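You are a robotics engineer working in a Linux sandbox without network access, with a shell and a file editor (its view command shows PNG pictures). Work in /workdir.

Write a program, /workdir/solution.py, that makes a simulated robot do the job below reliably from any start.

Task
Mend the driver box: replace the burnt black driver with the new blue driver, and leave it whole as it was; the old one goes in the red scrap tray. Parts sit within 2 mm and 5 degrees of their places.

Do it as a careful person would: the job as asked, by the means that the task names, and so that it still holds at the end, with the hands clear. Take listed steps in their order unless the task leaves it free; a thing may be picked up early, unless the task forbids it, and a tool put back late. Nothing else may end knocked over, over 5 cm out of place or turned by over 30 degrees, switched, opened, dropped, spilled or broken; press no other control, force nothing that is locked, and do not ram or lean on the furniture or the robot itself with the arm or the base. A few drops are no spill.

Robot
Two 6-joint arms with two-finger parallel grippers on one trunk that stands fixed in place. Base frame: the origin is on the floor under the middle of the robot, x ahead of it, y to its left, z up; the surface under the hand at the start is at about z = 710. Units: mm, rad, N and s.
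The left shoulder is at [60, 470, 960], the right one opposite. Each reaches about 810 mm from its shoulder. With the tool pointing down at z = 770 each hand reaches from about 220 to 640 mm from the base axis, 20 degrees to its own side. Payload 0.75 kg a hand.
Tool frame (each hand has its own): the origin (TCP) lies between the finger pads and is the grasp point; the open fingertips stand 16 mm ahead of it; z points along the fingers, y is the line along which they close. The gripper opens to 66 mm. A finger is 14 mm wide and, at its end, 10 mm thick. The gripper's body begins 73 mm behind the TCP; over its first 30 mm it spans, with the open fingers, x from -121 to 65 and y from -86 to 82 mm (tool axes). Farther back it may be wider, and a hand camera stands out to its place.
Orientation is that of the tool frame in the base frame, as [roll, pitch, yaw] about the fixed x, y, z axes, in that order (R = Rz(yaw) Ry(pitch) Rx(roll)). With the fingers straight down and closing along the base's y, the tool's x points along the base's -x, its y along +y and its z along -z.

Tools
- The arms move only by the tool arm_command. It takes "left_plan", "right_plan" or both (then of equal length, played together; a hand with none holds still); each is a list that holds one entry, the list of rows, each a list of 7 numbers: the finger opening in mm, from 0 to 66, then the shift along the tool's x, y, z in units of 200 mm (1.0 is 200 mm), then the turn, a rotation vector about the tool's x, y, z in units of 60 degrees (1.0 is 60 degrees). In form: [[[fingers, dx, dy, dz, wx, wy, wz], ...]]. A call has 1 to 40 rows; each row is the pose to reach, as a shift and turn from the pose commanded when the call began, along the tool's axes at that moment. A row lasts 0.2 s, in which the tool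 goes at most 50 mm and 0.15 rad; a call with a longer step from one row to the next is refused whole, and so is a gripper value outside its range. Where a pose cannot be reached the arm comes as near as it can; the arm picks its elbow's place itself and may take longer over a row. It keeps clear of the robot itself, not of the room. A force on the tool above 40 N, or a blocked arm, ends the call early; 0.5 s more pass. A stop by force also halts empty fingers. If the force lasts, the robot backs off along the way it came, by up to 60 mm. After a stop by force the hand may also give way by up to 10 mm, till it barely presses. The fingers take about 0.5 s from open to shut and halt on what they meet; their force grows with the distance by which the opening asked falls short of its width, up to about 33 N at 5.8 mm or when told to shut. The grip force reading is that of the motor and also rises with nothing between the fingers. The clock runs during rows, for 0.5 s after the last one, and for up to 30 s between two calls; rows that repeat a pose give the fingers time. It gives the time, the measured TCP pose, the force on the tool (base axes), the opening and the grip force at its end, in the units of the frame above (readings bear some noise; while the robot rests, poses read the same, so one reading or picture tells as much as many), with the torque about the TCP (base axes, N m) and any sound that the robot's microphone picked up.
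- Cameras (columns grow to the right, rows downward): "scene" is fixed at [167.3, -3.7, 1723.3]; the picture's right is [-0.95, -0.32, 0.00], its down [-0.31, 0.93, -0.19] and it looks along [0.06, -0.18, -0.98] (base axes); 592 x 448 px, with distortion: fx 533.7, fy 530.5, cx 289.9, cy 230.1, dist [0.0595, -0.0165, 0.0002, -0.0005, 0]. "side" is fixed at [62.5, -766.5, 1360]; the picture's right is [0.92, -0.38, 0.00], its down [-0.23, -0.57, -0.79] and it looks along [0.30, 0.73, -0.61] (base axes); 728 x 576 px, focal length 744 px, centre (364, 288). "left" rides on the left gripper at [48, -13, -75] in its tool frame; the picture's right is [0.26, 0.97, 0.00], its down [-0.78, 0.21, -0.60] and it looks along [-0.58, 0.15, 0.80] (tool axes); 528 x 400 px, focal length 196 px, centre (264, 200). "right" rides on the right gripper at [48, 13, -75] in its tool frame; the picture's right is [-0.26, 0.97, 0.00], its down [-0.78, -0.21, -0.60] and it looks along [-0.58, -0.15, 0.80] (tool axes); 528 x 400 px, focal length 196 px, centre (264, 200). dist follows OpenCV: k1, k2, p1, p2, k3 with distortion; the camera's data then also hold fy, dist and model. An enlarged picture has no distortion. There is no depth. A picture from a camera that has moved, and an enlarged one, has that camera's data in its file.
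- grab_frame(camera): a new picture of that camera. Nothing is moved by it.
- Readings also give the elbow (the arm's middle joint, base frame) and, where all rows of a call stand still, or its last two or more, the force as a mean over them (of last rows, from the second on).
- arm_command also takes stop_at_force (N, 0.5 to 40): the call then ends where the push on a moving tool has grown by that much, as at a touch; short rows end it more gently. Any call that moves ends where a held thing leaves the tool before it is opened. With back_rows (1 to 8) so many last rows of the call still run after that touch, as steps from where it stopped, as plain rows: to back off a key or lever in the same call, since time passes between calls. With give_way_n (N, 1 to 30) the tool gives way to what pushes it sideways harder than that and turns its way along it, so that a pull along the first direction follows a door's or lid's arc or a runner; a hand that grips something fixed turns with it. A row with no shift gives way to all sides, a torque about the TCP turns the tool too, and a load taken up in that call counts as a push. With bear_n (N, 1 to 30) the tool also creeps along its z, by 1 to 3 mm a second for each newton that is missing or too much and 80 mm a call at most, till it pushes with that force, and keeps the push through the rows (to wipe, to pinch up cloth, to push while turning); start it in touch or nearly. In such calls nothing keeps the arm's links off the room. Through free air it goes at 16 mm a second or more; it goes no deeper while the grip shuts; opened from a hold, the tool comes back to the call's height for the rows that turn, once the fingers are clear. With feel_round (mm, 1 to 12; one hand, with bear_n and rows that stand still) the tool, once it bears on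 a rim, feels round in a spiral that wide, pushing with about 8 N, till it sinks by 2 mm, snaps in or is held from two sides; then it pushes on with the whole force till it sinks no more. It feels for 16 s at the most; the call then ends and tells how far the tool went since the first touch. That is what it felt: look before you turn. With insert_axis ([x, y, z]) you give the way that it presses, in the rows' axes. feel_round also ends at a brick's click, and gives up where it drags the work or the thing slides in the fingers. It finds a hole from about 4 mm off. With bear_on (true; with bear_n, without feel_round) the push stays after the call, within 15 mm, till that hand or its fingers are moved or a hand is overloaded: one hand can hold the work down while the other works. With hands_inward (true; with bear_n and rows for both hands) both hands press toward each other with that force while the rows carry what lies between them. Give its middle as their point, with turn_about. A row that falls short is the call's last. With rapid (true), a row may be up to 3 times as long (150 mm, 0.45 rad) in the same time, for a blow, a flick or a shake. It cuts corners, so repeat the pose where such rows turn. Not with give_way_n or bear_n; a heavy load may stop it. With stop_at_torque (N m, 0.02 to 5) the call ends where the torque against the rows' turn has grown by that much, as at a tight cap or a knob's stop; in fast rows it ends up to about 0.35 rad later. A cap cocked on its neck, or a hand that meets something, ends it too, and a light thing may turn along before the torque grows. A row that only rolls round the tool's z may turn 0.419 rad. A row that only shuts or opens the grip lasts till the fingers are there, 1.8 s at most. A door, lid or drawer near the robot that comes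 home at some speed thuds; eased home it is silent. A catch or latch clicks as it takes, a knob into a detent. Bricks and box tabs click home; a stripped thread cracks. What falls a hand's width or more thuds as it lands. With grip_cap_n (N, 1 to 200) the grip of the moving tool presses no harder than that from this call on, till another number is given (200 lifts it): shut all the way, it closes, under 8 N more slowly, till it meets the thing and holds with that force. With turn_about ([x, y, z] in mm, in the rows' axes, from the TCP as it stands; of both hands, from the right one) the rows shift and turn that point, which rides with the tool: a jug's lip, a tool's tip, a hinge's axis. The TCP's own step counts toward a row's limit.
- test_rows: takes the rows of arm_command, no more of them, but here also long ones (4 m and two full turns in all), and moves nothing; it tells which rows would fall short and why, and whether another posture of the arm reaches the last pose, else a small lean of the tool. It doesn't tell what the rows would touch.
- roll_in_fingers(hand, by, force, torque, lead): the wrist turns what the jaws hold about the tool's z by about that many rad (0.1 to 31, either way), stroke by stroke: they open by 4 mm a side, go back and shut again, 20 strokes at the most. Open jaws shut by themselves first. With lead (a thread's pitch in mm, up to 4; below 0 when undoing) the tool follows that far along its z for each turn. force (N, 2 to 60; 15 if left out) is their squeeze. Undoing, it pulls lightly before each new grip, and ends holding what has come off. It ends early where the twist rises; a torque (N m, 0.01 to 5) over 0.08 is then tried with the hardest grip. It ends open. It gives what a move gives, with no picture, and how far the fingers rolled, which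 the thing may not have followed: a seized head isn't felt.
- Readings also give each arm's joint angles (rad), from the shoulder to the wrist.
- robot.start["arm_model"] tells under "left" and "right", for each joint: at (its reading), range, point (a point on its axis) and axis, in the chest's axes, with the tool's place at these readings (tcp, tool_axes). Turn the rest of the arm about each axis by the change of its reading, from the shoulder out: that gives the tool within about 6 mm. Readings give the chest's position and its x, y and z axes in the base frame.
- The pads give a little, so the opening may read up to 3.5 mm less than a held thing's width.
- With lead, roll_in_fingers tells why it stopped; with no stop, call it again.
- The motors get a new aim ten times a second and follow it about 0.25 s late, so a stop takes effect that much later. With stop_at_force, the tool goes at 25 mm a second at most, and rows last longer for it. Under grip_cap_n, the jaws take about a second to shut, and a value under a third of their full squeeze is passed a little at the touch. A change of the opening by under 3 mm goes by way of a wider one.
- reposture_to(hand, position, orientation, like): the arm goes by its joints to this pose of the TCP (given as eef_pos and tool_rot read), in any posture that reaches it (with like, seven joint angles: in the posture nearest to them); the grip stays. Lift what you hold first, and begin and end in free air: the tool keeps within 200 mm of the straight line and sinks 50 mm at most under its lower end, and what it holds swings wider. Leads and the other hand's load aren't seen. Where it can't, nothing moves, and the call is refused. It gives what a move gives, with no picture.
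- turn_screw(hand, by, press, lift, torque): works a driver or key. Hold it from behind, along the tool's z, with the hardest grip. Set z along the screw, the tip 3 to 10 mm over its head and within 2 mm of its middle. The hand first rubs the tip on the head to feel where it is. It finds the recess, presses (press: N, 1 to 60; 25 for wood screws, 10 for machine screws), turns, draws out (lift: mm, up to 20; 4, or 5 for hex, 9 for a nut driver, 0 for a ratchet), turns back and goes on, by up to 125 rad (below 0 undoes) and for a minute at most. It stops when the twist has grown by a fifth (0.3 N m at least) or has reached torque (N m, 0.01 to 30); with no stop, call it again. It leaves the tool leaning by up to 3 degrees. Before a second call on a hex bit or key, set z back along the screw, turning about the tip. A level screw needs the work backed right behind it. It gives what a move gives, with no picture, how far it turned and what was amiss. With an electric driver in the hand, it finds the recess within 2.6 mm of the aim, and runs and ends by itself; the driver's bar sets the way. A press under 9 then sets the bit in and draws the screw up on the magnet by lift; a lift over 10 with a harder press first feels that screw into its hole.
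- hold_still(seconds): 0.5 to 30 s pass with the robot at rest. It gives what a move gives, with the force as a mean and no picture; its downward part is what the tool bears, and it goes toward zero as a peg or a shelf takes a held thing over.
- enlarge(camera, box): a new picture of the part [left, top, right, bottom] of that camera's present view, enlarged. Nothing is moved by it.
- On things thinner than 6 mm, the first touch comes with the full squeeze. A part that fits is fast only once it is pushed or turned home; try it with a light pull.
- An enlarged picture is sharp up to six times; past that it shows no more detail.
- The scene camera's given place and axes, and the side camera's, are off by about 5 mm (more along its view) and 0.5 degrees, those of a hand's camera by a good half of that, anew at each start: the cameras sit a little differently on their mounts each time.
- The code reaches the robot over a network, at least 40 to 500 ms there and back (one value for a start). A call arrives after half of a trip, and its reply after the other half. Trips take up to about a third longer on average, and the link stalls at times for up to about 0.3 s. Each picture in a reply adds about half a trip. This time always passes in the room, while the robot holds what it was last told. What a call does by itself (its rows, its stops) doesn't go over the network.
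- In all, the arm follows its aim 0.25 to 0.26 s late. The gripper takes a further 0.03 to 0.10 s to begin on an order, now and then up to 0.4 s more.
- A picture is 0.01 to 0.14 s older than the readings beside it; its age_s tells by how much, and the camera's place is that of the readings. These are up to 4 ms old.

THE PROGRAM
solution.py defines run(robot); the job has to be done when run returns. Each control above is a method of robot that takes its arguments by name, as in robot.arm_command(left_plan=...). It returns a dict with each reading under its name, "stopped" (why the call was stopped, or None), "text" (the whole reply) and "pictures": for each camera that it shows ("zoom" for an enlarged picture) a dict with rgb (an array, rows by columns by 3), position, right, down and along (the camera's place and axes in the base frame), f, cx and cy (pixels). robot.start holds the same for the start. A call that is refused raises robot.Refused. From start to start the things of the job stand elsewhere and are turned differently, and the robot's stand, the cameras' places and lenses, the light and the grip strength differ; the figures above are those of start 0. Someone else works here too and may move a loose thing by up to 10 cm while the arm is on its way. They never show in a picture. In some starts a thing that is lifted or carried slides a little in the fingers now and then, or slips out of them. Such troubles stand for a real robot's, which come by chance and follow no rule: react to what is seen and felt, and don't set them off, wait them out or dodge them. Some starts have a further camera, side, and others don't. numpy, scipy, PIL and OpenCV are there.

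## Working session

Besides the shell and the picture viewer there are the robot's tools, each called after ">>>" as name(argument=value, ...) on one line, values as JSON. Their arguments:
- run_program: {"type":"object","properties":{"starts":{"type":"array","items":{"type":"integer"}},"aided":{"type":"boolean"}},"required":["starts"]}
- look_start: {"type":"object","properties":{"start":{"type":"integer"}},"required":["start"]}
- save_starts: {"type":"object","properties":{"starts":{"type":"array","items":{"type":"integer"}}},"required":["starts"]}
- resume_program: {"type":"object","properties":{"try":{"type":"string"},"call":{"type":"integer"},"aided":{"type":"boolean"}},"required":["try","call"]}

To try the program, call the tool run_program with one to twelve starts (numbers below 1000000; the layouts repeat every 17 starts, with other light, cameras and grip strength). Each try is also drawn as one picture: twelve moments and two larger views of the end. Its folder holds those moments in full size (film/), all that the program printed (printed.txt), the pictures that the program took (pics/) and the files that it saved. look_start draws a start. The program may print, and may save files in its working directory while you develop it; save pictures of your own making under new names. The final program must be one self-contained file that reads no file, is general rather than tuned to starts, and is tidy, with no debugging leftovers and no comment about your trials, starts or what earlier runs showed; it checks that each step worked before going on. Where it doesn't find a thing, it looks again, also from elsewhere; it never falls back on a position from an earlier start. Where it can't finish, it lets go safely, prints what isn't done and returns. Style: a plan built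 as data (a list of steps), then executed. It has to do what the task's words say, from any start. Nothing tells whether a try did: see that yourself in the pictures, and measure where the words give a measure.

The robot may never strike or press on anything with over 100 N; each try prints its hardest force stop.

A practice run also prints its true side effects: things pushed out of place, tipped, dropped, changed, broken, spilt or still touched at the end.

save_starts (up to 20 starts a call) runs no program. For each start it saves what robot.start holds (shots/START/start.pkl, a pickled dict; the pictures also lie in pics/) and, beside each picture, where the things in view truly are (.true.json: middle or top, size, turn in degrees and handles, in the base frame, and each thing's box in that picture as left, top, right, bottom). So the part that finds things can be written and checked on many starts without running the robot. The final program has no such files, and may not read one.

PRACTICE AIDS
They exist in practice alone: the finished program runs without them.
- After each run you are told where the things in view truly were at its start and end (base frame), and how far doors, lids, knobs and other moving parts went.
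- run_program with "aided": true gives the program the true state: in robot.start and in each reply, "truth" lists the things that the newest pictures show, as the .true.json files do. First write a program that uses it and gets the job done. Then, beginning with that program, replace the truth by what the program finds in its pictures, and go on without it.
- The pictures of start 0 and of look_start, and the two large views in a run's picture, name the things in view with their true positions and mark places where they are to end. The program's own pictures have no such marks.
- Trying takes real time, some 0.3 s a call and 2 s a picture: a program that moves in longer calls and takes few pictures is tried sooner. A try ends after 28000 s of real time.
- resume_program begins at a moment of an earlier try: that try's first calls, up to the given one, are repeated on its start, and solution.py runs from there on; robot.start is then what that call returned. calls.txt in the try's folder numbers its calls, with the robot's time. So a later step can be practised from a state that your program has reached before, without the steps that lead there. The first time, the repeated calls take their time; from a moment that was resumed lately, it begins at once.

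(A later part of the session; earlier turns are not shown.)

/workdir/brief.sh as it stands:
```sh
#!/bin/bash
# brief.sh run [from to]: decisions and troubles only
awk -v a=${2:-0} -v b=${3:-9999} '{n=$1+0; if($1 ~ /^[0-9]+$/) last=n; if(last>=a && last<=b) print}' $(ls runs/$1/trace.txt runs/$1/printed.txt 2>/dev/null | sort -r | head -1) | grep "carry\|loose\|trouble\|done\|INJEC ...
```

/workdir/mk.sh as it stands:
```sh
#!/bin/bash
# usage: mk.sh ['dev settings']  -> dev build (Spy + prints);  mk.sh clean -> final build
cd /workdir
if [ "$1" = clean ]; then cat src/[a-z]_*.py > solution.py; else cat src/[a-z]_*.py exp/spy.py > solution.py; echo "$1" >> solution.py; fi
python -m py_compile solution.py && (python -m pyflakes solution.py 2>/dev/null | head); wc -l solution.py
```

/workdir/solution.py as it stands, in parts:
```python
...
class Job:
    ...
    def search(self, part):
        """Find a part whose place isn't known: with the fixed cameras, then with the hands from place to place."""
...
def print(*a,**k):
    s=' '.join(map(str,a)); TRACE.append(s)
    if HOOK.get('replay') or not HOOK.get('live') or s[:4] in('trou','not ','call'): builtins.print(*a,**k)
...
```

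```bash
cd /workdir && ls runs/039_start227; ./brief.sh 039_start227
```

```text
calls.txt
film
film.png
log.pkl
pics
printed.txt
solution.py
trace.txt
19  87.3 loose new driver scene True (533 239 721 y-89 t100) []
done: find the box, the trays and the new driver
19  87.3 carry hood left grasp (0 3 34 y-90 t165) firm True to (347 178 710 y-30 t0) True
[27] ['heard: pop'] None
29 115.4 carry hood left grasp (0 3 32 y-90 t165) firm True to (347 178 710 y-30 t0) True
37 138.5 loose hood left True (348 173 710 y-30 t0) []
done: take the hood off and set it down
done: find the burnt driver
39 143.8 carry burnt driver right grasp (-4 0 31 y-0 t150) firm True to (400 -160 714 y-30 t0) True
[49] ['heard: pop'] None
50 176.5 carry burnt driver right grasp (-4 -0 31 y0 t150) firm True to (400 -160 714 y-30 t0) True
58 193.8 loose burnt driver right True (400 -157 714 y-31 t0) []
done: put the burnt driver in the scrap tray
58 193.8 carry new driver left grasp (-0 -11 7 y90 t80) firm False to (312 15 721 y180 t100) False
61 228.8 loose new driver left True (530 239 721 y-89 t100) []
63 231.9 loose new driver left True (530 240 721 y-89 t100) []
68 240.2 carry new driver left grasp (0 -8 6 y86 t79) firm False to (312 15 721 y180 t100) False
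77 281.5 loose new driver left True (316 11 721 y-180 t100) []
77 281.5 carry new driver right grasp (-0 -10 16 y-90 t120) firm False to (313 36 712 y30 t15) False
80 318.6 loose new driver right True (302 17 721 y-176 t100) []
80 318.6 carry new driver right grasp (-0 -10 16 y-90 t120) firm False to (313 36 712 y30 t15) False
82 343.7 loose new driver right True (301 18 721 y-176 t100) []
84 346.8 loose new driver right True (302 21 721 y-176 t100) []
89 354.9 carry new driver right grasp (-0 -12 14 y-88 t123) firm False to (312 35 712 y0 t15) False
100 394.2 loose new driver right True (315 43 721 y-6 t100) []
100 394.2 carry new driver left grasp (-0 -11 7 y90 t80) firm False to (312 15 721 y180 t100) False
103 435.5 loose new driver left True (331 44 721 y-10 t100) []
103 435.5 carry new driver left grasp (-0 -11 7 y90 t80) firm False to (312 15 721 y180 t100) False
105 463.1 loose new driver left True (331 44 721 y-10 t100) []
107 466.4 loose new driver left True (332 45 721 y-10 t100) []
112 474.9 carry new driver left grasp (-0 -8 5 y99 t81) firm False to (312 15 721 y180 t100) False
120 519.1 loose new driver left True (315 16 721 y-180 t100) []
120 519.1 carry new driver right grasp (-0 -10 16 y-90 t120) firm False to (313 36 712 y30 t15) False
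123 557.5 loose new driver right True (301 25 721 y-176 t100) []
123 557.5 carry new driver right grasp (-0 -10 16 y-90 t120) firm False to (313 36 712 y30 t15) False
125 580.7 loose new driver right True (302 24 721 y-176 t100) []
127 583.7 loose new driver right True (302 25 721 y-175 t100) []
134 595.0 carry new driver right grasp (0 -12 14 y-88 t124) firm False to (312 35 712 y0 t15) False
143 631.0 loose new driver right True (312 35 710 y1 t0) []
143 631.0 carry new driver left grasp (-3 0 31 y180 t160) firm True to (452 19 755 y-0 t0) True
146 645.9 loose new driver left True (330 33 710 y-3 t0) []
146 645.9 carry new driver left grasp (-2 0 31 y180 t165) firm True to (452 19 755 y-0 t0) True
148 650.4 loose new driver left True (331 32 710 y-3 t0) []
150 653.6 loose new driver left True (331 32 710 y-3 t0) []
157 665.9 carry new driver left grasp (-5 -0 29 y-180 t164) firm True to (452 19 755 y-0 t0) True
[167] ['heard: snap'] None
done: plug the new driver in
171 696.3 carry hood left grasp (0 3 34 y-90 t165) firm True to (452 38 752 y-0 t0) True
173 702.6 loose hood left True (345 175 710 y-30 t0) []
175 706.2 loose hood left True (345 175 710 y-30 t0) []
[179] [] stopped in row 6 (left hand): the held thing left the tool; the commanded pose is now the measured one
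trouble: the left arm stopped: stopped in row 6 (left hand): the held thing left the tool; the commanded pose is now the measured one
trouble: the hood slipped out of the fingers
187 727.3 loose hood scene True (351 174 710 y-30 t0) []
193 750.3 carry hood left grasp (-0 3 34 y90 t165) firm True to (451 38 752 y-0 t0) True
196 772.1 loose hood left True (343 174 710 y-31 t0) []
198 781.4 loose hood left True (343 174 710 y-31 t0) []
203 789.5 carry hood left grasp (-0 3 33 y90 t165) firm True to (451 38 752 y-0 t0) True
[218] ['heard: snap'] None
done: put the hood back
done: move the hands clear
calls 223 pics 75 robot time 841.5 real 1787 cpu 392
```

```bash
cd /workdir && for s in 228 230 232; do echo "== $s"; ./brief.sh 039_start$s; done; cat exp/spy.py
```

```text
== 228
19  64.5 loose new driver scene True (490 -75 710 y-124 t0) []
done: find the box, the trays and the new driver
19  64.5 carry hood right grasp (-0 -1 34 y-90 t175) firm True to (611 -402 710 y-90 t0) True
[26] ['heard: pop'] None
31  96.6 carry hood right grasp (-0 -0 35 y-90 t175) firm True to (611 -402 710 y-90 t0) True
[32] [] stopped in row 8 (right hand): the held thing left the tool; the commanded pose is now the measured one
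trouble: the right arm stopped: stopped in row 8 (right hand): the held thing left the tool; the commanded pose is now the measured one
trouble: the hood slipped out of the fingers
38 109.0 loose hood scene True (391 -65 761 y-0 t10) []
trouble: the box is not where it was
42 138.8 carry hood right grasp (0 0 34 y-90 t180) firm True to (577 -399 710 y-90 t0) True
45 159.9 loose hood right True (392 -63 756 y-0 t11) []
47 163.0 loose hood right True (392 -63 756 y-0 t11) []
53 175.7 carry hood right grasp (-0 -0 36 y-90 t180) firm True to (577 -399 710 y-90 t0) True
61 203.6 loose hood right True (579 -402 710 y-90 t0) []
done: take the hood off and set it down
done: find the burnt driver
63 213.0 carry burnt driver right grasp (2 0 31 y180 t175) firm True to (350 -250 714 y6 t0) True
[71] ['heard: pop'] None
72 235.5 carry burnt driver right grasp (2 0 31 y180 t175) firm True to (350 -250 714 y6 t0) True
81 255.6 loose burnt driver right True (353 -251 714 y7 t0) []
done: put the burnt driver in the scrap tray
81 255.6 carry new driver right grasp (1 -2 31 y-90 t170) firm False to (297 -49 710 y-120 t0) False
83 268.2 loose new driver right True (491 -71 710 y-124 t0) []
87 271.7 loose new driver right True (509 -27 710 y-123 t0) []
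87 271.7 carry new driver right grasp (6 0 31 y180 t155) firm True to (437 -189 710 y-60 t0) False
89 287.8 loose new driver right True (518 -32 710 y-124 t0) []
91 291.3 loose new driver right True (517 -33 710 y-124 t0) []
98 304.1 carry new driver right grasp (8 0 30 y179 t156) firm True to (437 -189 710 y-60 t0) False
107 328.2 loose new driver right True (440 -189 710 y-60 t0) []
107 328.2 carry new driver right grasp (1 0 30 y180 t180) firm True to (402 -68 755 y0 t0) True
109 333.6 loose new driver right True (438 -185 710 y-60 t0) []
111 337.5 loose new driver right True (438 -185 710 y-60 t0) []
116 346.7 carry new driver right grasp (1 0 30 y180 t179) firm True to (402 -68 755 y0 t0) True
[126] ['heard: snap'] None
done: plug the new driver in
130 377.7 carry hood right grasp (0 0 34 y-90 t180) firm True to (402 -49 752 y0 t0) True
132 386.8 loose hood right True (582 -406 710 y-90 t0) []
134 390.5 loose hood right True (582 -406 710 y-90 t0) []
139 400.2 carry hood right grasp (-0 1 33 y-90 t179) firm True to (402 -49 752 y0 t0) True
[148] ['heard: snap'] None
done: put the hood back
done: move the hands clear
calls 153 pics 58 robot time 453.5 real 1036 cpu 137
== 230
19 104.8 loose new driver scene True (476 111 714 y-16 t0) []
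done: find the box, the trays and the new driver
19 104.8 carry hood right grasp (0 -2 34 y90 t170) firm True to (542 -197 710 y0 t0) True
[27] ['heard: pop'] None
29 131.0 carry hood right grasp (0 -2 32 y90 t170) firm True to (542 -197 710 y0 t0) True
37 154.6 loose hood right True (545 -194 710 y-1 t0) []
done: take the hood off and set it down
done: find the burnt driver
39 161.2 carry burnt driver right grasp (1 0 30 y-0 t180) firm True to (385 -255 714 y0 t0) True
[48] ['heard: pop'] None
48 184.3 carry burnt driver right grasp (1 0 30 y0 t180) firm True to (385 -255 714 y0 t0) True
56 200.0 loose burnt driver right True (383 -256 714 y0 t0) []
done: put the burnt driver in the scrap tray
56 200.0 carry new driver left grasp (-1 0 31 y180 t170) firm True to (332 -22 710 y-30 t0) False
59 222.1 loose new driver left True (472 108 714 y-17 t0) []
63 224.9 loose new driver left True (448 128 714 y-12 t0) []
63 224.9 carry new driver left grasp (-1 0 31 y180 t170) firm True to (332 -22 710 y-30 t0) False
65 240.5 loose new driver left True (448 128 714 y-12 t0) []
67 243.4 loose new driver left True (448 128 714 y-12 t0) []
72 250.7 carry new driver left grasp (-1 -0 29 y180 t171) firm True to (332 -22 710 y-30 t0) False
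80 268.6 loose new driver left True (331 -24 710 y-30 t0) []
80 268.6 carry new driver right grasp (0 0 31 y180 t175) firm True to (437 -76 755 y0 t0) True
83 283.7 loose new driver right True (334 -18 710 y-28 t0) []
85 286.4 loose new driver right True (334 -18 710 y-28 t0) []
92 296.1 carry new driver right grasp (2 0 30 y180 t175) firm True to (437 -76 755 y0 t0) True
[99] ['heard: snap'] None
done: plug the new driver in
103 316.1 carry hood right grasp (0 -2 34 y90 t170) firm True to (437 -57 752 y0 t0) True
105 322.1 loose hood right True (545 -196 710 y-1 t0) []
107 325.1 loose hood right True (545 -197 710 y-1 t0) []
112 332.4 carry hood right grasp (-0 -1 35 y90 t170) firm True to (437 -57 752 y0 t0) True
[113] [] stopped in row 8 (right hand): the held thing left the tool; the commanded pose is now the measured one
trouble: the right arm stopped: stopped in row 8 (right hand): the held thing left the tool; the commanded pose is now the measured one
trouble: the hood slipped out of the fingers
120 351.0 loose hood scene True (527 -200 710 y-17 t0) []
126 400.4 carry hood right grasp (0 -2 34 y90 t170) firm True to (436 -57 752 y0 t0) True
128 410.5 loose hood right True (525 -205 710 y-17 t0) []
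130 413.8 loose hood right True (524 -205 710 y-16 t0) []
135 421.3 carry hood right grasp (0 -2 32 y90 t170) firm True to (436 -57 752 y0 t0) True
[136] [] stopped in row 8 (right hand): the held thing left the tool; the commanded pose is now the measured one
trouble: the right arm stopped: stopped in row 8 (right hand): the held thing left the tool; the commanded pose is now the measured one
trouble: the hood slipped out of the fingers
143 441.6 loose hood scene True (523 -197 710 y-7 t0) []
149 492.8 carry hood right grasp (0 -1 34 y90 t175) firm True to (436 -57 752 y0 t0) True
151 503.3 loose hood right True (525 -200 710 y-6 t0) []
153 506.1 loose hood right True (525 -200 710 y-6 t0) []
158 513.7 carry hood right grasp (0 -0 32 y90 t175) firm True to (436 -57 752 y0 t0) True
[170] ['heard: snap'] None
done: put the hood back
done: move the hands clear
calls 175 pics 70 robot time 555.3 real 1328 cpu 267
== 232
19  60.2 loose new driver scene True (503 -149 710 y-97 t0) []
done: find the box, the trays and the new driver
19  60.2 carry hood left grasp (0 5 33 y-90 t155) firm True to (529 198 710 y0 t0) True
[29] ['heard: pop'] None
31  89.3 carry hood left grasp (0 5 32 y-90 t155) firm True to (529 198 710 y0 t0) True
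39 106.0 loose hood left True (529 197 710 y1 t0) []
done: take the hood off and set it down
done: find the burnt driver
42 120.3 carry burnt driver right grasp (-2 0 31 y-0 t165) firm True to (425 -210 714 y-30 t0) True
[51] ['heard: pop'] None
52 147.0 carry burnt driver right grasp (-2 0 31 y0 t165) firm True to (425 -210 714 y-30 t0) True
54 155.2 carry burnt driver right grasp (-2 0 31 y0 t165) firm True to (410 -215 714 y-30 t0) True
62 170.0 loose burnt driver right True (408 -211 714 y-32 t0) []
done: put the burnt driver in the scrap tray
62 170.0 carry new driver right grasp (-2 0 31 y180 t165) firm True to (459 -31 755 y-0 t0) True
69 181.3 loose new driver right False (503 -149 710 y-97 t0) []
trouble: the new driver is not where it was
77 219.3 loose new driver scene True (514 -215 710 y-100 t0) []
83 253.5 carry new driver right grasp (-1 0 31 y-0 t170) firm True to (460 -31 755 y0 t0) True
85 263.9 loose new driver right True (520 -219 710 y-99 t0) []
87 267.0 loose new driver right True (520 -219 710 y-99 t0) []
92 274.4 carry new driver right grasp (-3 -0 31 y1 t170) firm True to (460 -31 755 y0 t0) True
[108] ['heard: snap'] None
done: plug the new driver in
112 309.1 carry hood left grasp (0 4 33 y-90 t160) firm True to (460 -12 752 y0 t0) True
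115 323.7 loose hood left True (532 195 710 y-0 t0) []
117 326.4 loose hood left True (532 195 710 y-0 t0) []
124 337.7 carry hood left grasp (0 6 36 y-90 t158) firm True to (460 -12 752 y0 t0) True
[125] [] stopped in row 8 (left hand): the held thing left the tool; the commanded pose is now the measured one
trouble: the left arm stopped: stopped in row 8 (left hand): the held thing left the tool; the commanded pose is now the measured one
trouble: the hood slipped out of the fingers
132 348.3 loose hood scene True (524 199 710 y15 t0) []
138 400.1 carry hood left grasp (0 4 33 y-90 t160) firm True to (460 -12 752 y-0 t0) True
141 417.6 loose hood left True (525 195 710 y14 t0) []
143 420.8 loose hood left True (525 195 710 y14 t0) []
148 428.6 carry hood left grasp (0 4 34 y-90 t159) firm True to (460 -12 752 y-0 t0) True
[157] ['heard: snap'] None
done: put the hood back
done: move the hands clear
calls 162 pics 65 robot time 467.5 real 1046 cpu 164


# ---- dev instrumentation
import pickle,time
np.set_printoptions(precision=2,suppress=True,linewidth=200)
LOG=[]; HOOK={}; TRACE=[]
import builtins
def print(*a,**k):
    s=' '.join(map(str,a)); TRACE.append(s)
    if HOOK.get('replay') or not HOOK.get('live') or s[:4] in('trou','not ','call'): builtins.print(*a,**k)
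class Spy:
    def __init__(s,r): s.r=r; s.start=r.start; s.Refused=r.Refused; s.n=0; s.t=0; s.inject=None; s.fake=False; s.truth=r.start.get('truth'); LOG.append(('start',(INJECT,STEPS),dict(r.start)))
    def __getattr__(s,k):
        f=getattr(s.r,k)
        def g(**kw):
            s.n+=1
            if k=='arm_command' and s.inject is not None:
                rows=list(kw.values())[0][0]; i=int(s.inject*(len(rows)-4)); print('   INJECT at row',i,'of',len(rows)); s.inject=None
                for r in rows[i:i+3]: r[0]=66.0
                rows[i+3:]=[[0.0]+rows[i+2][1:]]*3; s.fake=True
            try: o=f(**kw)
            except s.Refused as e: LOG.append((k,kw,str(e))); raise
            if s.fake: o=dict(o,stopped='lost it (injected)'); s.fake=False
            LOG.append((k,kw,dict(o))); s.t=o.get('time_s',s.t)
            if 'truth' in o: s.truth=o['truth']
            h=[l for l in o['text'].splitlines() if l.startswith('heard')]
            if h or o['stopped']: print('   [%d] %s %s'%(s.n,h,o['stopped']))
            return o
        return g
def tw(t): return '[%.1f %.1f %.1f | %.1f %.1f %.1f]'%(*t[:3],*np.degrees(t[3:]))
def ps(T): return 'None' if T is None else '(%.0f %.0f %.0f y%.0f t%.0f)'%(*T[:3,3],np.degrees(yaw_of(T)),np.degrees(np.arccos(np.clip(T[2,2],-1,1))))
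def instrument(robot):
    G=globals()
    def say(*a): print('  %3d %5.1f'%(robot.n,robot.t),*a)
    def wrap(name,after,owner=None):
        f=getattr(owner,name) if owner else G[name]
        def g(*a,**k):
            o=f(*a,**k); after(o,*a,**k)
            if name in HOOK: HOOK[name](robot.n,o,*a,**k)
            return o
        setattr(owner,name,g) if owner else G.__setitem__(name,g)
    def tr(n): return [(t['centre'],t['yaw']+90,t['tilt']) for t in (robot.truth or []) if t['name']==n and 'centre' in t and not(n=='blue driver' and t['centre'][2]>760 and t['centre'][2]<770)]
    wrap('fit_box',lambda o,b,v,T,*a,**k: say('box fit %.2f %d'%(o.share,o.count),tw(twist_between(T,o.pose))))
    wrap('fit_shape',lambda o,sh,T,v,r,*a,**k: r==(3,2,1,.6) and sh is NEW_DRIVER and say('seated fit %.2f %d'%(o.share,o.count),tw(twist_between(T,o.pose))))
    wrap('push',lambda o,h,G,f: say('push',f,'miss',tw(twist_between(G,h.pose)),'w %.1f Fz %.1f'%(h.width,h.upthrust)),Hand)
    wrap('fit_slotted',lambda o,sh,T,v,r,l,*a,**k: sh is HOOD and l[3]<.1 and say('hood fit %.2f %d'%(o.share,o.count),tw(twist_between(T,o.pose))))
    wrap('find_pattern',lambda o,w,*a,**k: say('pattern',[n for n in G if G[n] is w][0],[('%.2f'%s,ps(T)) for s,T in o]))
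    wrap('fit_driver',lambda o,b,p,v,pt,g,*a: say('driver fit',len(g),'%.2f'%o[0],ps(o[1])))
    wrap('find_loose',lambda o,b,p,c,r: say('loose',p.name,getattr(c,'side',None) or c.name,o,ps(p.pose),tr({'h':'white slotted hood','b':'burnt black driver','n':'blue driver'}[p.name[0]])))
    wrap('see_hold',lambda o,b,p,v: say('hold',o,tw(twist_between(np.eye(4),p.grasp.pose@p.hold))))
    wrap('plan_carry',lambda c,b,h,p,*a: say('carry',p.name,c.hand.side,'grasp',ps(c.grasp.pose),'firm',c.grasp.firm,'to',ps(c.place),c.final))
    wrap('offset',lambda o,j,p: say('offset',tw(o)),Job)
    wrap('find_fingers',lambda o,h: say('fingers',h.side,h.fingers[:3,3]),Hand)
    wrap('correct',lambda o,h,c: say('bias',h.side,tw(h.bias)),Hand)
    wrap('move',lambda o,h,*P,**k: say('move',h.side[0],len(P),ps(P[-1]),'miss',tw(twist_between(P[-1],h.pose)),'w %.1f Fz %.1f'%(h.width,h.upthrust)),Hand)
    wrap('see_slots',lambda o,b,h: say('slots',b.slots))
    wrap('bare_table',lambda o,b,v: say('table spots',len(o)))
    wrap('hood_at',lambda o,b,v,T,r,w: say('hood_at',ps(T),['%.2f n%d %s'%(f.share,f.count,ps(f.pose)) for f in o]))
    rng=np.random.default_rng(int(abs(sum(robot.start['left_eef_pos']))*1000)); count={}; go=Job.go
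    def go2(j,hand,goal,opening=None):
        p=j.load(hand)
        if p and p.name in INJECT:
            key=(p.name,STEP[0]); count[key]=count.get(key,0)+1
            if count[key]==1 and INJECT[p.name][0]=='edge':
                way=plan_way(j.bench,hand,goal,p,opening); dense=[T for A,B in zip([hand.pose]+way,way) for T in between(A,B,3,.05)]
                inn=[np.all(np.abs(apply(inverse(j.bench.box)@T@p.hold,p.shape.middle)[:2])<np.add((55,100),INJECT[p.name][1])) for T in dense]
                k=[i for i in range(len(inn)-1) if inn[i]!=inn[i+1]]
                if k:
                    print('   INJECT at edge'); hand.move(*dense[:k[0]:8],dense[k[0]]); hand.send([hand.aim]*3,OPEN); hand.send([hand.aim]*3,SHUT); j.load(hand)
            elif count[key]==1 and not HOOK.get('replay'): robot.inject=rng.uniform(*INJECT[p.name])
        return go(j,hand,goal,opening)
    Job.go=go2
    if 'far' in INJECT:
        fit_new=PLAN[4][1]; state={}
        def far_first(j):
            b=j.bench; p=b.spare
            if not state:
                state['done']=1
                if b.box[0,3]>430 and rng.random()<INJECT['far'][1]:
                    r=rng.uniform(*INJECT['far'][0]); xy=np.array([60,-470])+r*np.array([np.cos(.68),np.sin(.68)])
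                    goals=[flat_pose(*xy,TABLE_Z,y) for y in np.radians(range(0,360,5))]
                    ok=attempt(j.bring,p,lambda:(goals,0.0),lambda:length(b.pose_of(p)[:2,3]-xy)<22)
                    print('   INJECT far',r,ok); p.doubted=True
                else:
                    print('   INJECT steep pinch'); own,pin=p.grasps,G['pinches']; p.grasps=list(own)
                    def steep(T):
                        def ok(g):
                            F=T@g.pose; ways=[(F[:3,3]-h.chain.shoulder)[:2] for h in j.hands]; w=min(ways,key=length)
                            return F[2,2]>-np.cos(np.radians(44)) and F[:2,2]@w/length(w)/length(F[:2,2])>np.cos(.2)
                        return [g._replace(cost=g.cost-40) for g in pin(T) if ok(g)]
                    G['pinches']=steep; take=Job.take
                    def take2(j,*a): G['pinches']=pin; return take(j,*a)
                    Job.take=take2
            return fit_new(j)
        PLAN[4]=(PLAN[4][0],far_first)
    def mark(f,w):
        def g(j): STEP[0]=w; return f(j)
        return g
    PLAN[:]=[(w,mark(f,w)) for k,(w,f) in enumerate(PLAN) if k in STEPS]
STEP=[None]; INJECT={}; STEPS=range(7)
_run=run
def run(robot):
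    HOOK['live']=1; robot=Spy(robot); instrument(robot); t0=time.time()
    try: _run(robot)
    finally:
        print('calls',robot.n,'pics',sum(k in('enlarge','grab_frame') for k,_,_ in LOG),'robot time',robot.t,'real %.0f cpu %.0f'%(time.time()-t0,time.process_time()))
        if not HOOK.get('replay'): pickle.dump(LOG,open('log.pkl','wb')); open('trace.txt','w').write('\n'.join(TRACE)+'\n')
```

```bash
cd /workdir && ./mk.sh clean && cat > exp/tidy.py <<'E'
import ast,re,collections
src=open('/workdir/solution.py').read(); tree=ast.parse(src)
for i,l in enumerate(src.splitlines(),1):
    if len(l)>120: print('long',i,len(l))
    if l.rstrip()!=l: print('trailing',i)
words=collections.Counter(re.findall(r'[A-Za-z_]\w*',src))
loads=collections.Counter()
for n in ast.walk(tree):
    if isinstance(n,ast.Name) and isinstance(n.ctx,ast.Load): loads[n.id]+=1
    if isinstance(n,ast.Attribute) and isinstance(n.ctx,ast.Load): loads[n.attr]+=1
for n in ast.walk(tree):
    if isinstance(n,(ast.FunctionDef,ast.ClassDef)) and not loads[n.name] and not n.name.startswith('__'): print('unused def',n.name)
    if isinstance(n,ast.Name) and isinstance(n.ctx,ast.Store) and not loads[n.id] and n.id!='_': print('unused name',n.id,n.lineno)
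    if isinstance(n,ast.Attribute) and isinstance(n.ctx,ast.Store) and not loads[n.attr]: print('unused attr',n.attr,n.lineno)
    if isinstance(n,(ast.Import,ast.ImportFrom)):
        for a in n.names:
            if not loads[a.asname or a.name]: print('unused import',a.name)
    if isinstance(n,ast.FunctionDef):
        used={m.id for m in ast.walk(n) if isinstance(m,ast.Name) and isinstance(m.ctx,ast.Load)}
        for a in n.args.args+n.args.kwonlyargs:
            if a.arg not in used and a.arg!='self': print('unused arg',n.name,a.arg)
        for m in ast.walk(n):
            if isinstance(m,ast.Name) and isinstance(m.ctx,ast.Store) and m.id not in used and m.id!='_': print('unused local',n.name,m.id)
print([l for l in src.splitlines() if re.search(r'\bopen\(|pickle|truth|print\(|trial|earlier run|start [0-9]',l)])
E
python exp/tidy.py; grep -n '#' solution.py | grep -v '^[0-9]*: *# -----' 
```

```text
2061 solution.py
unused local find_pattern score
unused local find_pattern score
unused def run
['        print(f"trouble: {trouble}")', '                print(f"done: {words}")', '            print("not done: " + "; ".join(words for words, _ in PLAN[number:]))']
```

>>> run_program(starts=[236,237,238,239,240,241,242,243,244,245,246,247], aided=false)

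```text
start 236: the program ran to its end; ended at 353 s after 124 calls; force stops 0; side effects: none; picture: runs/040_start236/film.png
truly, at the start (base frame, mm): blue driver middle [355.0, -3.0, 768.0], turned -90.0 degrees; blue driver middle [355.0, -41.0, 768.0], turned -90.0 degrees; blue driver middle [460.0, 126.0, 722.0], turned -84.0 degrees; blue driver middle [355.0, -117.0, 768.0], turned -90.0 degrees; white slotted hood middle [355.0, -60.0, 770.0], turned -90.0 degrees; burnt black driver middle [355.0, -79.0, 768.0], turned -90.0 degrees; red scrap tray top [305.0, -260.0, 714.0], turned -90.0 degrees; green spares tray middle [305.0, 130.0, 714.0], turned -90.0 degrees; stepper driver box middle [355.0, -60.0, 736.0], turned -90.0 degrees; leaflet middle [607.0, 49.0, 843.0], turned -92.0 degrees; red scrap tray middle [305.0, -260.0, 722.0], turned -90.0 degrees
truly, at the end (base frame, mm): blue driver middle [355.0, -3.0, 768.0], turned -90.0 degrees; blue driver middle [355.0, -41.0, 768.0], turned -90.0 degrees; blue driver middle [355.0, -79.0, 767.0], turned -90.0 degrees; blue driver middle [355.0, -117.0, 768.0], turned -90.0 degrees; white slotted hood middle [355.0, -60.0, 770.0], turned -90.0 degrees; burnt black driver middle [307.0, -258.0, 726.0], turned -90.0 degrees; red scrap tray top [305.0, -260.0, 714.0], turned -90.0 degrees; red scrap tray middle [305.0, -260.0, 722.0], turned -90.0 degrees; green spares tray middle [305.0, 130.0, 714.0], turned -90.0 degrees; stepper driver box middle [355.0, -60.0, 736.0], turned -90.0 degrees
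done: find the box, the trays and the new driver
done: take the hood off and set it down
done: find the burnt driver
done: put the burnt driver in the scrap tray
done: plug the new driver in
done: put the hood back
done: move the hands clear

start 237: the program ran to its end; ended at 315 s after 115 calls; force stops 0; side effects: none; picture: runs/040_start237/film.png
truly, at the start (base frame, mm): blue driver middle [305.0, -3.0, 768.0], turned -90.0 degrees; blue driver middle [305.0, -41.0, 768.0], turned -90.0 degrees; blue driver middle [338.0, 117.0, 722.0], turned -21.0 degrees; blue driver middle [305.0, -117.0, 768.0], turned -90.0 degrees; white slotted hood middle [305.0, -60.0, 770.0], turned -90.0 degrees; burnt black driver middle [305.0, -79.0, 768.0], turned -90.0 degrees; red scrap tray top [255.0, -260.0, 714.0], turned -90.0 degrees; stepper driver box middle [305.0, -60.0, 736.0], turned -90.0 degrees; green spares tray middle [255.0, 130.0, 714.0], turned -90.0 degrees; leaflet middle [595.0, 6.0, 843.0], turned -87.0 degrees; red scrap tray middle [255.0, -260.0, 722.0], turned -90.0 degrees
truly, at the end (base frame, mm): blue driver middle [307.0, 0.0, 768.0], turned -90.0 degrees; blue driver middle [308.0, -38.0, 768.0], turned -90.0 degrees; blue driver middle [308.0, -76.0, 767.0], turned -89.0 degrees; blue driver middle [308.0, -114.0, 768.0], turned -90.0 degrees; white slotted hood middle [308.0, -57.0, 770.0], turned -90.0 degrees; burnt black driver middle [257.0, -260.0, 726.0], turned -91.0 degrees; red scrap tray top [255.0, -260.0, 714.0], turned -90.0 degrees; red scrap tray middle [255.0, -260.0, 722.0], turned -90.0 degrees; green spares tray middle [255.0, 130.0, 714.0], turned -90.0 degrees; stepper driver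 box middle [308.0, -57.0, 736.0], turned -90.0 degrees
done: find the box, the trays and the new driver
done: take the hood off and set it down
done: find the burnt driver
done: put the burnt driver in the scrap tray
done: plug the new driver in
done: put the hood back
done: move the hands clear

start 238: the program ran to its end; ended at 264 s after 106 calls; force stops 0; side effects: none; picture: runs/040_start238/film.png
truly, at the start (base frame, mm): blue driver middle [305.0, -3.0, 768.0], turned -90.0 degrees; blue driver middle [305.0, -41.0, 768.0], turned -90.0 degrees; blue driver middle [299.0, 138.0, 726.0], turned -18.0 degrees; blue driver middle [305.0, -117.0, 768.0], turned -90.0 degrees; white slotted hood middle [305.0, -60.0, 770.0], turned -90.0 degrees; burnt black driver middle [305.0, -79.0, 768.0], turned -90.0 degrees; red scrap tray top [255.0, -260.0, 714.0], turned -90.0 degrees; red scrap tray middle [255.0, -260.0, 722.0], turned -90.0 degrees; leaflet middle [590.0, -185.0, 843.0], turned -75.0 degrees; green spares tray middle [267.0, 122.0, 714.0], turned -114.0 degrees; stepper driver box middle [305.0, -60.0, 736.0], turned -90.0 degrees
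truly, at the end (base frame, mm): blue driver middle [305.0, -3.0, 768.0], turned -90.0 degrees; blue driver middle [305.0, -41.0, 768.0], turned -90.0 degrees; blue driver middle [305.0, -79.0, 767.0], turned -90.0 degrees; blue driver middle [305.0, -117.0, 768.0], turned -90.0 degrees; white slotted hood middle [305.0, -60.0, 770.0], turned -90.0 degrees; burnt black driver middle [255.0, -256.0, 726.0], turned -90.0 degrees; red scrap tray top [255.0, -260.0, 714.0], turned -90.0 degrees; red scrap tray middle [255.0, -260.0, 722.0], turned -90.0 degrees; green spares tray middle [267.0, 122.0, 714.0], turned -114.0 degrees; leaflet middle [590.0, -185.0, 843.0], turned -75.0 degrees; stepper driver box middle [305.0, -60.0, 736.0], turned -90.0 degrees
done: find the box, the trays and the new driver
done: take the hood off and set it down
done: find the burnt driver
done: put the burnt driver in the scrap tray
done: plug the new driver in
done: put the hood back
done: move the hands clear

start 239: the program ran to its end; ended at 321 s after 126 calls; force stops 0; side effects: none; picture: runs/040_start239/film.png
truly, at the start (base frame, mm): blue driver middle [455.0, -3.0, 768.0], turned -90.0 degrees; blue driver middle [455.0, -41.0, 768.0], turned -90.0 degrees; blue driver middle [554.0, -67.0, 722.0], turned 93.0 degrees; blue driver middle [455.0, -117.0, 768.0], turned -90.0 degrees; white slotted hood middle [455.0, -60.0, 770.0], turned -90.0 degrees; burnt black driver middle [455.0, -79.0, 768.0], turned -90.0 degrees; red scrap tray top [405.0, -260.0, 714.0], turned -90.0 degrees; red scrap tray middle [405.0, -260.0, 722.0], turned -90.0 degrees; green spares tray middle [405.0, 130.0, 714.0], turned -90.0 degrees; stepper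 driver box middle [455.0, -60.0, 736.0], turned -90.0 degrees
truly, at the end (base frame, mm): blue driver middle [455.0, -3.0, 768.0], turned -90.0 degrees; blue driver middle [455.0, -41.0, 768.0], turned -90.0 degrees; blue driver middle [455.0, -79.0, 767.0], turned -90.0 degrees; blue driver middle [455.0, -117.0, 768.0], turned -90.0 degrees; white slotted hood middle [455.0, -60.0, 770.0], turned -90.0 degrees; burnt black driver middle [404.0, -260.0, 726.0], turned -90.0 degrees; red scrap tray top [405.0, -260.0, 714.0], turned -90.0 degrees; red scrap tray middle [405.0, -260.0, 722.0], turned -90.0 degrees; green spares tray middle [405.0, 130.0, 714.0], turned -90.0 degrees; stepper driver box middle [455.0, -60.0, 736.0], turned -90.0 degrees
done: find the box, the trays and the new driver
done: take the hood off and set it down
done: find the burnt driver
done: put the burnt driver in the scrap tray
done: plug the new driver in
done: put the hood back
done: move the hands clear

start 240: the program ran to its end; ended at 294 s after 113 calls; force stops 0; side effects: none; picture: runs/040_start240/film.png
truly, at the start (base frame, mm): blue driver middle [355.0, 47.0, 768.0], turned -90.0 degrees; blue driver middle [355.0, 9.0, 768.0], turned -90.0 degrees; blue driver middle [481.0, -77.0, 722.0], turned 46.0 degrees; blue driver middle [355.0, -67.0, 768.0], turned -90.0 degrees; white slotted hood middle [355.0, -10.0, 770.0], turned -90.0 degrees; burnt black driver middle [355.0, -29.0, 768.0], turned -90.0 degrees; red scrap tray top [305.0, -210.0, 714.0], turned -90.0 degrees; green spares tray middle [305.0, 180.0, 714.0], turned -90.0 degrees; stepper driver box middle [355.0, -10.0, 736.0], turned -90.0 degrees; red scrap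 tray middle [305.0, -210.0, 722.0], turned -90.0 degrees; leaflet middle [660.0, -89.0, 843.0], turned -92.0 degrees
truly, at the end (base frame, mm): blue driver middle [356.0, 46.0, 768.0], turned -90.0 degrees; blue driver middle [356.0, 8.0, 768.0], turned -90.0 degrees; blue driver middle [356.0, -30.0, 767.0], turned -90.0 degrees; blue driver middle [356.0, -68.0, 768.0], turned -90.0 degrees; white slotted hood middle [356.0, -11.0, 770.0], turned -90.0 degrees; burnt black driver middle [315.0, -206.0, 726.0], turned -89.0 degrees; red scrap tray top [305.0, -210.0, 714.0], turned -90.0 degrees; red scrap tray middle [305.0, -210.0, 722.0], turned -90.0 degrees; green spares tray middle [305.0, 180.0, 714.0], turned -90.0 degrees
done: find the box, the trays and the new driver
done: take the hood off and set it down
done: find the burnt driver
done: put the burnt driver in the scrap tray
done: plug the new driver in
done: put the hood back
done: move the hands clear

start 241: the program ran to its end; ended at 381 s after 139 calls; force stops 0; side effects: none; picture: runs/040_start241/film.png
truly, at the start (base frame, mm): blue driver middle [305.0, 97.0, 768.0], turned -90.0 degrees; blue driver middle [305.0, 59.0, 768.0], turned -90.0 degrees; blue driver middle [430.0, 165.0, 722.0], turned 66.0 degrees; blue driver middle [305.0, -17.0, 768.0], turned -90.0 degrees; white slotted hood middle [305.0, 40.0, 770.0], turned -90.0 degrees; burnt black driver middle [305.0, 21.0, 768.0], turned -90.0 degrees; red scrap tray top [255.0, -160.0, 714.0], turned -90.0 degrees; stepper driver box middle [305.0, 40.0, 736.0], turned -90.0 degrees; red scrap tray middle [255.0, -160.0, 722.0], turned -90.0 degrees; green spares tray middle [255.0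, 230.0, 714.0], turned -90.0 degrees; leaflet middle [597.0, 35.0, 843.0], turned -83.0 degrees
truly, at the end (base frame, mm): blue driver middle [305.0, 97.0, 768.0], turned -90.0 degrees; blue driver middle [305.0, 59.0, 768.0], turned -90.0 degrees; blue driver middle [305.0, 21.0, 767.0], turned -90.0 degrees; blue driver middle [305.0, -17.0, 768.0], turned -90.0 degrees; white slotted hood middle [305.0, 40.0, 770.0], turned -90.0 degrees; burnt black driver middle [255.0, -155.0, 726.0], turned 89.0 degrees; red scrap tray top [255.0, -160.0, 714.0], turned -90.0 degrees; green spares tray middle [255.0, 230.0, 714.0], turned -90.0 degrees; red scrap tray middle [255.0, -160.0, 722.0], turned -90.0 degrees; stepper driver box middle [305.0, 40.0, 736.0], turned -90.0 degrees
done: find the box, the trays and the new driver
done: take the hood off and set it down
done: find the burnt driver
done: put the burnt driver in the scrap tray
done: plug the new driver in
trouble: the right arm stopped: stopped in row 7 (right hand): the held thing left the tool; the commanded pose is now the measured one
trouble: the hood slipped out of the fingers
done: put the hood back
done: move the hands clear

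start 242: the program ran to its end; ended at 562 s after 165 calls; force stops 0; side effects: none; picture: runs/040_start242/film.png
truly, at the start (base frame, mm): blue driver middle [305.0, 47.0, 768.0], turned -90.0 degrees; blue driver middle [305.0, 9.0, 768.0], turned -90.0 degrees; blue driver middle [348.0, 173.0, 726.0], turned -99.0 degrees; blue driver middle [305.0, -67.0, 768.0], turned -90.0 degrees; white slotted hood middle [305.0, -10.0, 770.0], turned -90.0 degrees; burnt black driver middle [305.0, -29.0, 768.0], turned -90.0 degrees; red scrap tray top [255.0, -210.0, 714.0], turned -90.0 degrees; red scrap tray middle [255.0, -210.0, 722.0], turned -90.0 degrees; stepper driver box middle [305.0, -10.0, 736.0], turned -90.0 degrees; green spares tray middle [348.0, 173.0, 714.0], turned -99.0 degrees; leaflet middle [631.0, -90.0, 843.0], turned -108.0 degrees
truly, at the end (base frame, mm): blue driver middle [305.0, 47.0, 768.0], turned -90.0 degrees; blue driver middle [305.0, 9.0, 768.0], turned -90.0 degrees; blue driver middle [305.0, -29.0, 767.0], turned -90.0 degrees; blue driver middle [305.0, -67.0, 768.0], turned -90.0 degrees; white slotted hood middle [477.0, -156.0, 740.0], turned -91.0 degrees; burnt black driver middle [254.0, -211.0, 726.0], turned -90.0 degrees; red scrap tray top [255.0, -210.0, 714.0], turned -90.0 degrees; red scrap tray middle [255.0, -210.0, 722.0], turned -90.0 degrees; green spares tray middle [348.0, 173.0, 714.0], turned -99.0 degrees; stepper driver box middle [305.0, -10.0, 736.0], turned -90.0 degrees
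done: find the box, the trays and the new driver
done: take the hood off and set it down
done: find the burnt driver
done: put the burnt driver in the scrap tray
done: plug the new driver in
trouble: the right arm stopped: stopped in row 8 (right hand): the held thing left the tool; the commanded pose is now the measured one
trouble: the hood slipped out of the fingers
trouble: no hand can carry the hood from where it is
trouble: no hand can carry the hood from where it is
trouble: no hand can carry the hood from where it is
trouble: no hand can carry the hood from where it is
trouble: no hand can carry the hood from where it is
trouble: no hand can carry the hood from where it is
not done: put the hood back; move the hands clear

start 243: the program ran to its end; ended at 662 s after 214 calls; force stops 0; side effects: none; picture: runs/040_start243/film.png
truly, at the start (base frame, mm): blue driver middle [405.0, -3.0, 768.0], turned -90.0 degrees; blue driver middle [405.0, -41.0, 768.0], turned -90.0 degrees; blue driver middle [448.0, 95.0, 722.0], turned 3.0 degrees; blue driver middle [405.0, -117.0, 768.0], turned -90.0 degrees; white slotted hood middle [405.0, -60.0, 770.0], turned -90.0 degrees; burnt black driver middle [405.0, -79.0, 768.0], turned -90.0 degrees; red scrap tray top [355.0, -260.0, 714.0], turned -90.0 degrees; stepper driver box middle [405.0, -60.0, 736.0], turned -90.0 degrees; green spares tray middle [355.0, 130.0, 714.0], turned -90.0 degrees; red scrap tray middle [355.0, -260.0, 722.0], turned -90.0 degrees
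truly, at the end (base frame, mm): blue driver middle [406.0, -3.0, 768.0], turned -90.0 degrees; blue driver middle [406.0, -41.0, 768.0], turned -90.0 degrees; blue driver middle [405.0, -79.0, 767.0], turned -90.0 degrees; blue driver middle [405.0, -117.0, 768.0], turned -90.0 degrees; white slotted hood middle [406.0, -60.0, 770.0], turned -90.0 degrees; burnt black driver middle [352.0, -250.0, 726.0], turned -96.0 degrees; red scrap tray top [355.0, -260.0, 714.0], turned -90.0 degrees; red scrap tray middle [355.0, -260.0, 722.0], turned -90.0 degrees; green spares tray middle [355.0, 130.0, 714.0], turned -90.0 degrees; stepper driver box middle [406.0, -60.0, 736.0], turned -90.0 degrees
done: find the box, the trays and the new driver
trouble: the right arm stopped: stopped in row 5 (right hand): the held thing left the tool; the commanded pose is now the measured one
trouble: the hood slipped out of the fingers
trouble: the box is not where it was
done: take the hood off and set it down
done: find the burnt driver
done: put the burnt driver in the scrap tray
done: plug the new driver in
trouble: the right arm stopped: stopped in row 7 (right hand): the held thing left the tool; the commanded pose is now the measured one
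trouble: the hood slipped out of the fingers
trouble: the right arm stopped: stopped in row 5 (right hand): the held thing left the tool; the commanded pose is now the measured one
trouble: the hood slipped out of the fingers
trouble: no hand can carry the hood from where it is
done: put the hood back
done: move the hands clear

start 244: the program ran to its end; ended at 533 s after 163 calls; force stops 0; side effects: none; picture: runs/040_start244/film.png
truly, at the start (base frame, mm): blue driver middle [455.0, 97.0, 768.0], turned -90.0 degrees; blue driver middle [455.0, 59.0, 768.0], turned -90.0 degrees; blue driver middle [548.0, 242.0, 718.0], turned 2.0 degrees; blue driver middle [455.0, -17.0, 768.0], turned -90.0 degrees; white slotted hood middle [455.0, 40.0, 770.0], turned -90.0 degrees; burnt black driver middle [455.0, 21.0, 768.0], turned -90.0 degrees; red scrap tray top [405.0, -160.0, 714.0], turned -90.0 degrees; green spares tray middle [479.0, 246.0, 714.0], turned -70.0 degrees; stepper driver box middle [455.0, 40.0, 736.0], turned -90.0 degrees; red scrap tray middle [405.0, -160.0, 722.0], turned -90.0 degrees
truly, at the end (base frame, mm): blue driver middle [455.0, 97.0, 768.0], turned -90.0 degrees; blue driver middle [455.0, 59.0, 768.0], turned -90.0 degrees; blue driver middle [455.0, 21.0, 767.0], turned -90.0 degrees; blue driver middle [455.0, -17.0, 768.0], turned -90.0 degrees; white slotted hood middle [455.0, 40.0, 770.0], turned -90.0 degrees; burnt black driver middle [403.0, -161.0, 726.0], turned -122.0 degrees; red scrap tray top [406.0, -160.0, 714.0], turned -90.0 degrees; red scrap tray middle [406.0, -160.0, 722.0], turned -90.0 degrees; green spares tray middle [479.0, 246.0, 714.0], turned -70.0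 degrees
done: find the box, the trays and the new driver
done: take the hood off and set it down
done: find the burnt driver
done: put the burnt driver in the scrap tray
done: plug the new driver in
done: put the hood back
done: move the hands clear

start 245: the program ran to its end; ended at 286 s after 115 calls; force stops 0; side effects: none; picture: runs/040_start245/film.png
truly, at the start (base frame, mm): blue driver middle [405.0, -3.0, 768.0], turned -90.0 degrees; blue driver middle [405.0, -41.0, 768.0], turned -90.0 degrees; blue driver middle [491.0, -83.0, 722.0], turned 146.0 degrees; blue driver middle [405.0, -117.0, 768.0], turned -90.0 degrees; white slotted hood middle [405.0, -60.0, 770.0], turned -90.0 degrees; burnt black driver middle [405.0, -79.0, 768.0], turned -90.0 degrees; red scrap tray top [355.0, -260.0, 714.0], turned -90.0 degrees; stepper driver box middle [405.0, -60.0, 736.0], turned -90.0 degrees; green spares tray middle [355.0, 130.0, 714.0], turned -90.0 degrees; red scrap tray middle [355.0, -260.0, 722.0], turned -90.0 degrees; leaflet middle [631.0, -68.0, 843.0], turned -89.0 degrees
truly, at the end (base frame, mm): blue driver middle [405.0, -3.0, 768.0], turned -90.0 degrees; blue driver middle [405.0, -41.0, 768.0], turned -90.0 degrees; blue driver middle [405.0, -79.0, 767.0], turned -90.0 degrees; blue driver middle [405.0, -117.0, 768.0], turned -90.0 degrees; white slotted hood middle [405.0, -60.0, 770.0], turned -90.0 degrees; burnt black driver middle [361.0, -258.0, 726.0], turned -90.0 degrees; red scrap tray top [355.0, -260.0, 714.0], turned -90.0 degrees; red scrap tray middle [355.0, -260.0, 722.0], turned -90.0 degrees; green spares tray middle [355.0, 130.0, 714.0], turned -90.0 degrees;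 stepper driver box middle [405.0, -60.0, 736.0], turned -90.0 degrees
done: find the box, the trays and the new driver
done: take the hood off and set it down
done: find the burnt driver
done: put the burnt driver in the scrap tray
done: plug the new driver in
done: put the hood back
done: move the hands clear

start 246: the program ran to its end; ended at 254 s after 104 calls; force stops 0; side effects: none; picture: runs/040_start246/film.png
truly, at the start (base frame, mm): blue driver middle [455.0, -3.0, 768.0], turned -90.0 degrees; blue driver middle [455.0, -41.0, 768.0], turned -90.0 degrees; blue driver middle [563.0, -55.0, 722.0], turned -75.0 degrees; blue driver middle [455.0, -117.0, 768.0], turned -90.0 degrees; white slotted hood middle [455.0, -60.0, 770.0], turned -90.0 degrees; burnt black driver middle [455.0, -79.0, 768.0], turned -90.0 degrees; red scrap tray top [405.0, -260.0, 714.0], turned -90.0 degrees; red scrap tray middle [405.0, -260.0, 722.0], turned -90.0 degrees; stepper driver box middle [455.0, -60.0, 736.0], turned -90.0 degrees; green spares tray middle [405.0, 130.0, 714.0], turned -90.0 degrees; leaflet middle [767.0, -89.0, 843.0], turned -94.0 degrees
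truly, at the end (base frame, mm): blue driver middle [455.0, -3.0, 768.0], turned -90.0 degrees; blue driver middle [455.0, -41.0, 768.0], turned -90.0 degrees; blue driver middle [455.0, -79.0, 767.0], turned -90.0 degrees; blue driver middle [455.0, -117.0, 768.0], turned -90.0 degrees; white slotted hood middle [455.0, -60.0, 770.0], turned -90.0 degrees; burnt black driver middle [407.0, -259.0, 726.0], turned -120.0 degrees; red scrap tray top [405.0, -260.0, 714.0], turned -90.0 degrees; red scrap tray middle [405.0, -260.0, 722.0], turned -90.0 degrees; green spares tray middle [405.0, 130.0, 714.0], turned -90.0 degrees; stepper driver box middle [455.0, -60.0, 736.0], turned -90.0 degrees
done: find the box, the trays and the new driver
done: take the hood off and set it down
done: find the burnt driver
done: put the burnt driver in the scrap tray
done: plug the new driver in
done: put the hood back
done: move the hands clear

start 247: the program ran to its end; ended at 357 s after 132 calls; force stops 0; side effects: none; picture: runs/040_start247/film.png
truly, at the start (base frame, mm): blue driver middle [455.0, -3.0, 768.0], turned -90.0 degrees; blue driver middle [455.0, -41.0, 768.0], turned -90.0 degrees; blue driver middle [496.0, 109.0, 726.0], turned -106.0 degrees; blue driver middle [455.0, -117.0, 768.0], turned -90.0 degrees; white slotted hood middle [455.0, -60.0, 770.0], turned -90.0 degrees; burnt black driver middle [455.0, -79.0, 768.0], turned -90.0 degrees; red scrap tray top [405.0, -260.0, 714.0], turned -90.0 degrees; red scrap tray middle [405.0, -260.0, 722.0], turned -90.0 degrees; stepper driver box middle [455.0, -60.0, 736.0], turned -90.0 degrees; green spares tray middle [477.0, 137.0, 714.0], turned -84.0 degrees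; leaflet middle [710.0, -7.0, 843.0], turned -72.0 degrees
truly, at the end (base frame, mm): blue driver middle [455.0, -3.0, 768.0], turned -90.0 degrees; blue driver middle [455.0, -41.0, 768.0], turned -90.0 degrees; blue driver middle [455.0, -79.0, 767.0], turned -90.0 degrees; blue driver middle [455.0, -117.0, 768.0], turned -90.0 degrees; white slotted hood middle [455.0, -60.0, 770.0], turned -90.0 degrees; burnt black driver middle [402.0, -254.0, 726.0], turned -91.0 degrees; red scrap tray top [405.0, -260.0, 714.0], turned -90.0 degrees; red scrap tray middle [405.0, -260.0, 722.0], turned -90.0 degrees; green spares tray middle [477.0, 137.0, 714.0], turned -84.0 degrees; stepper driver box middle [455.0, -60.0, 736.0], turned -90.0 degrees
done: find the box, the trays and the new driver
done: take the hood off and set it down
done: find the burnt driver
done: put the burnt driver in the scrap tray
done: plug the new driver in
done: put the hood back
done: move the hands clear
```

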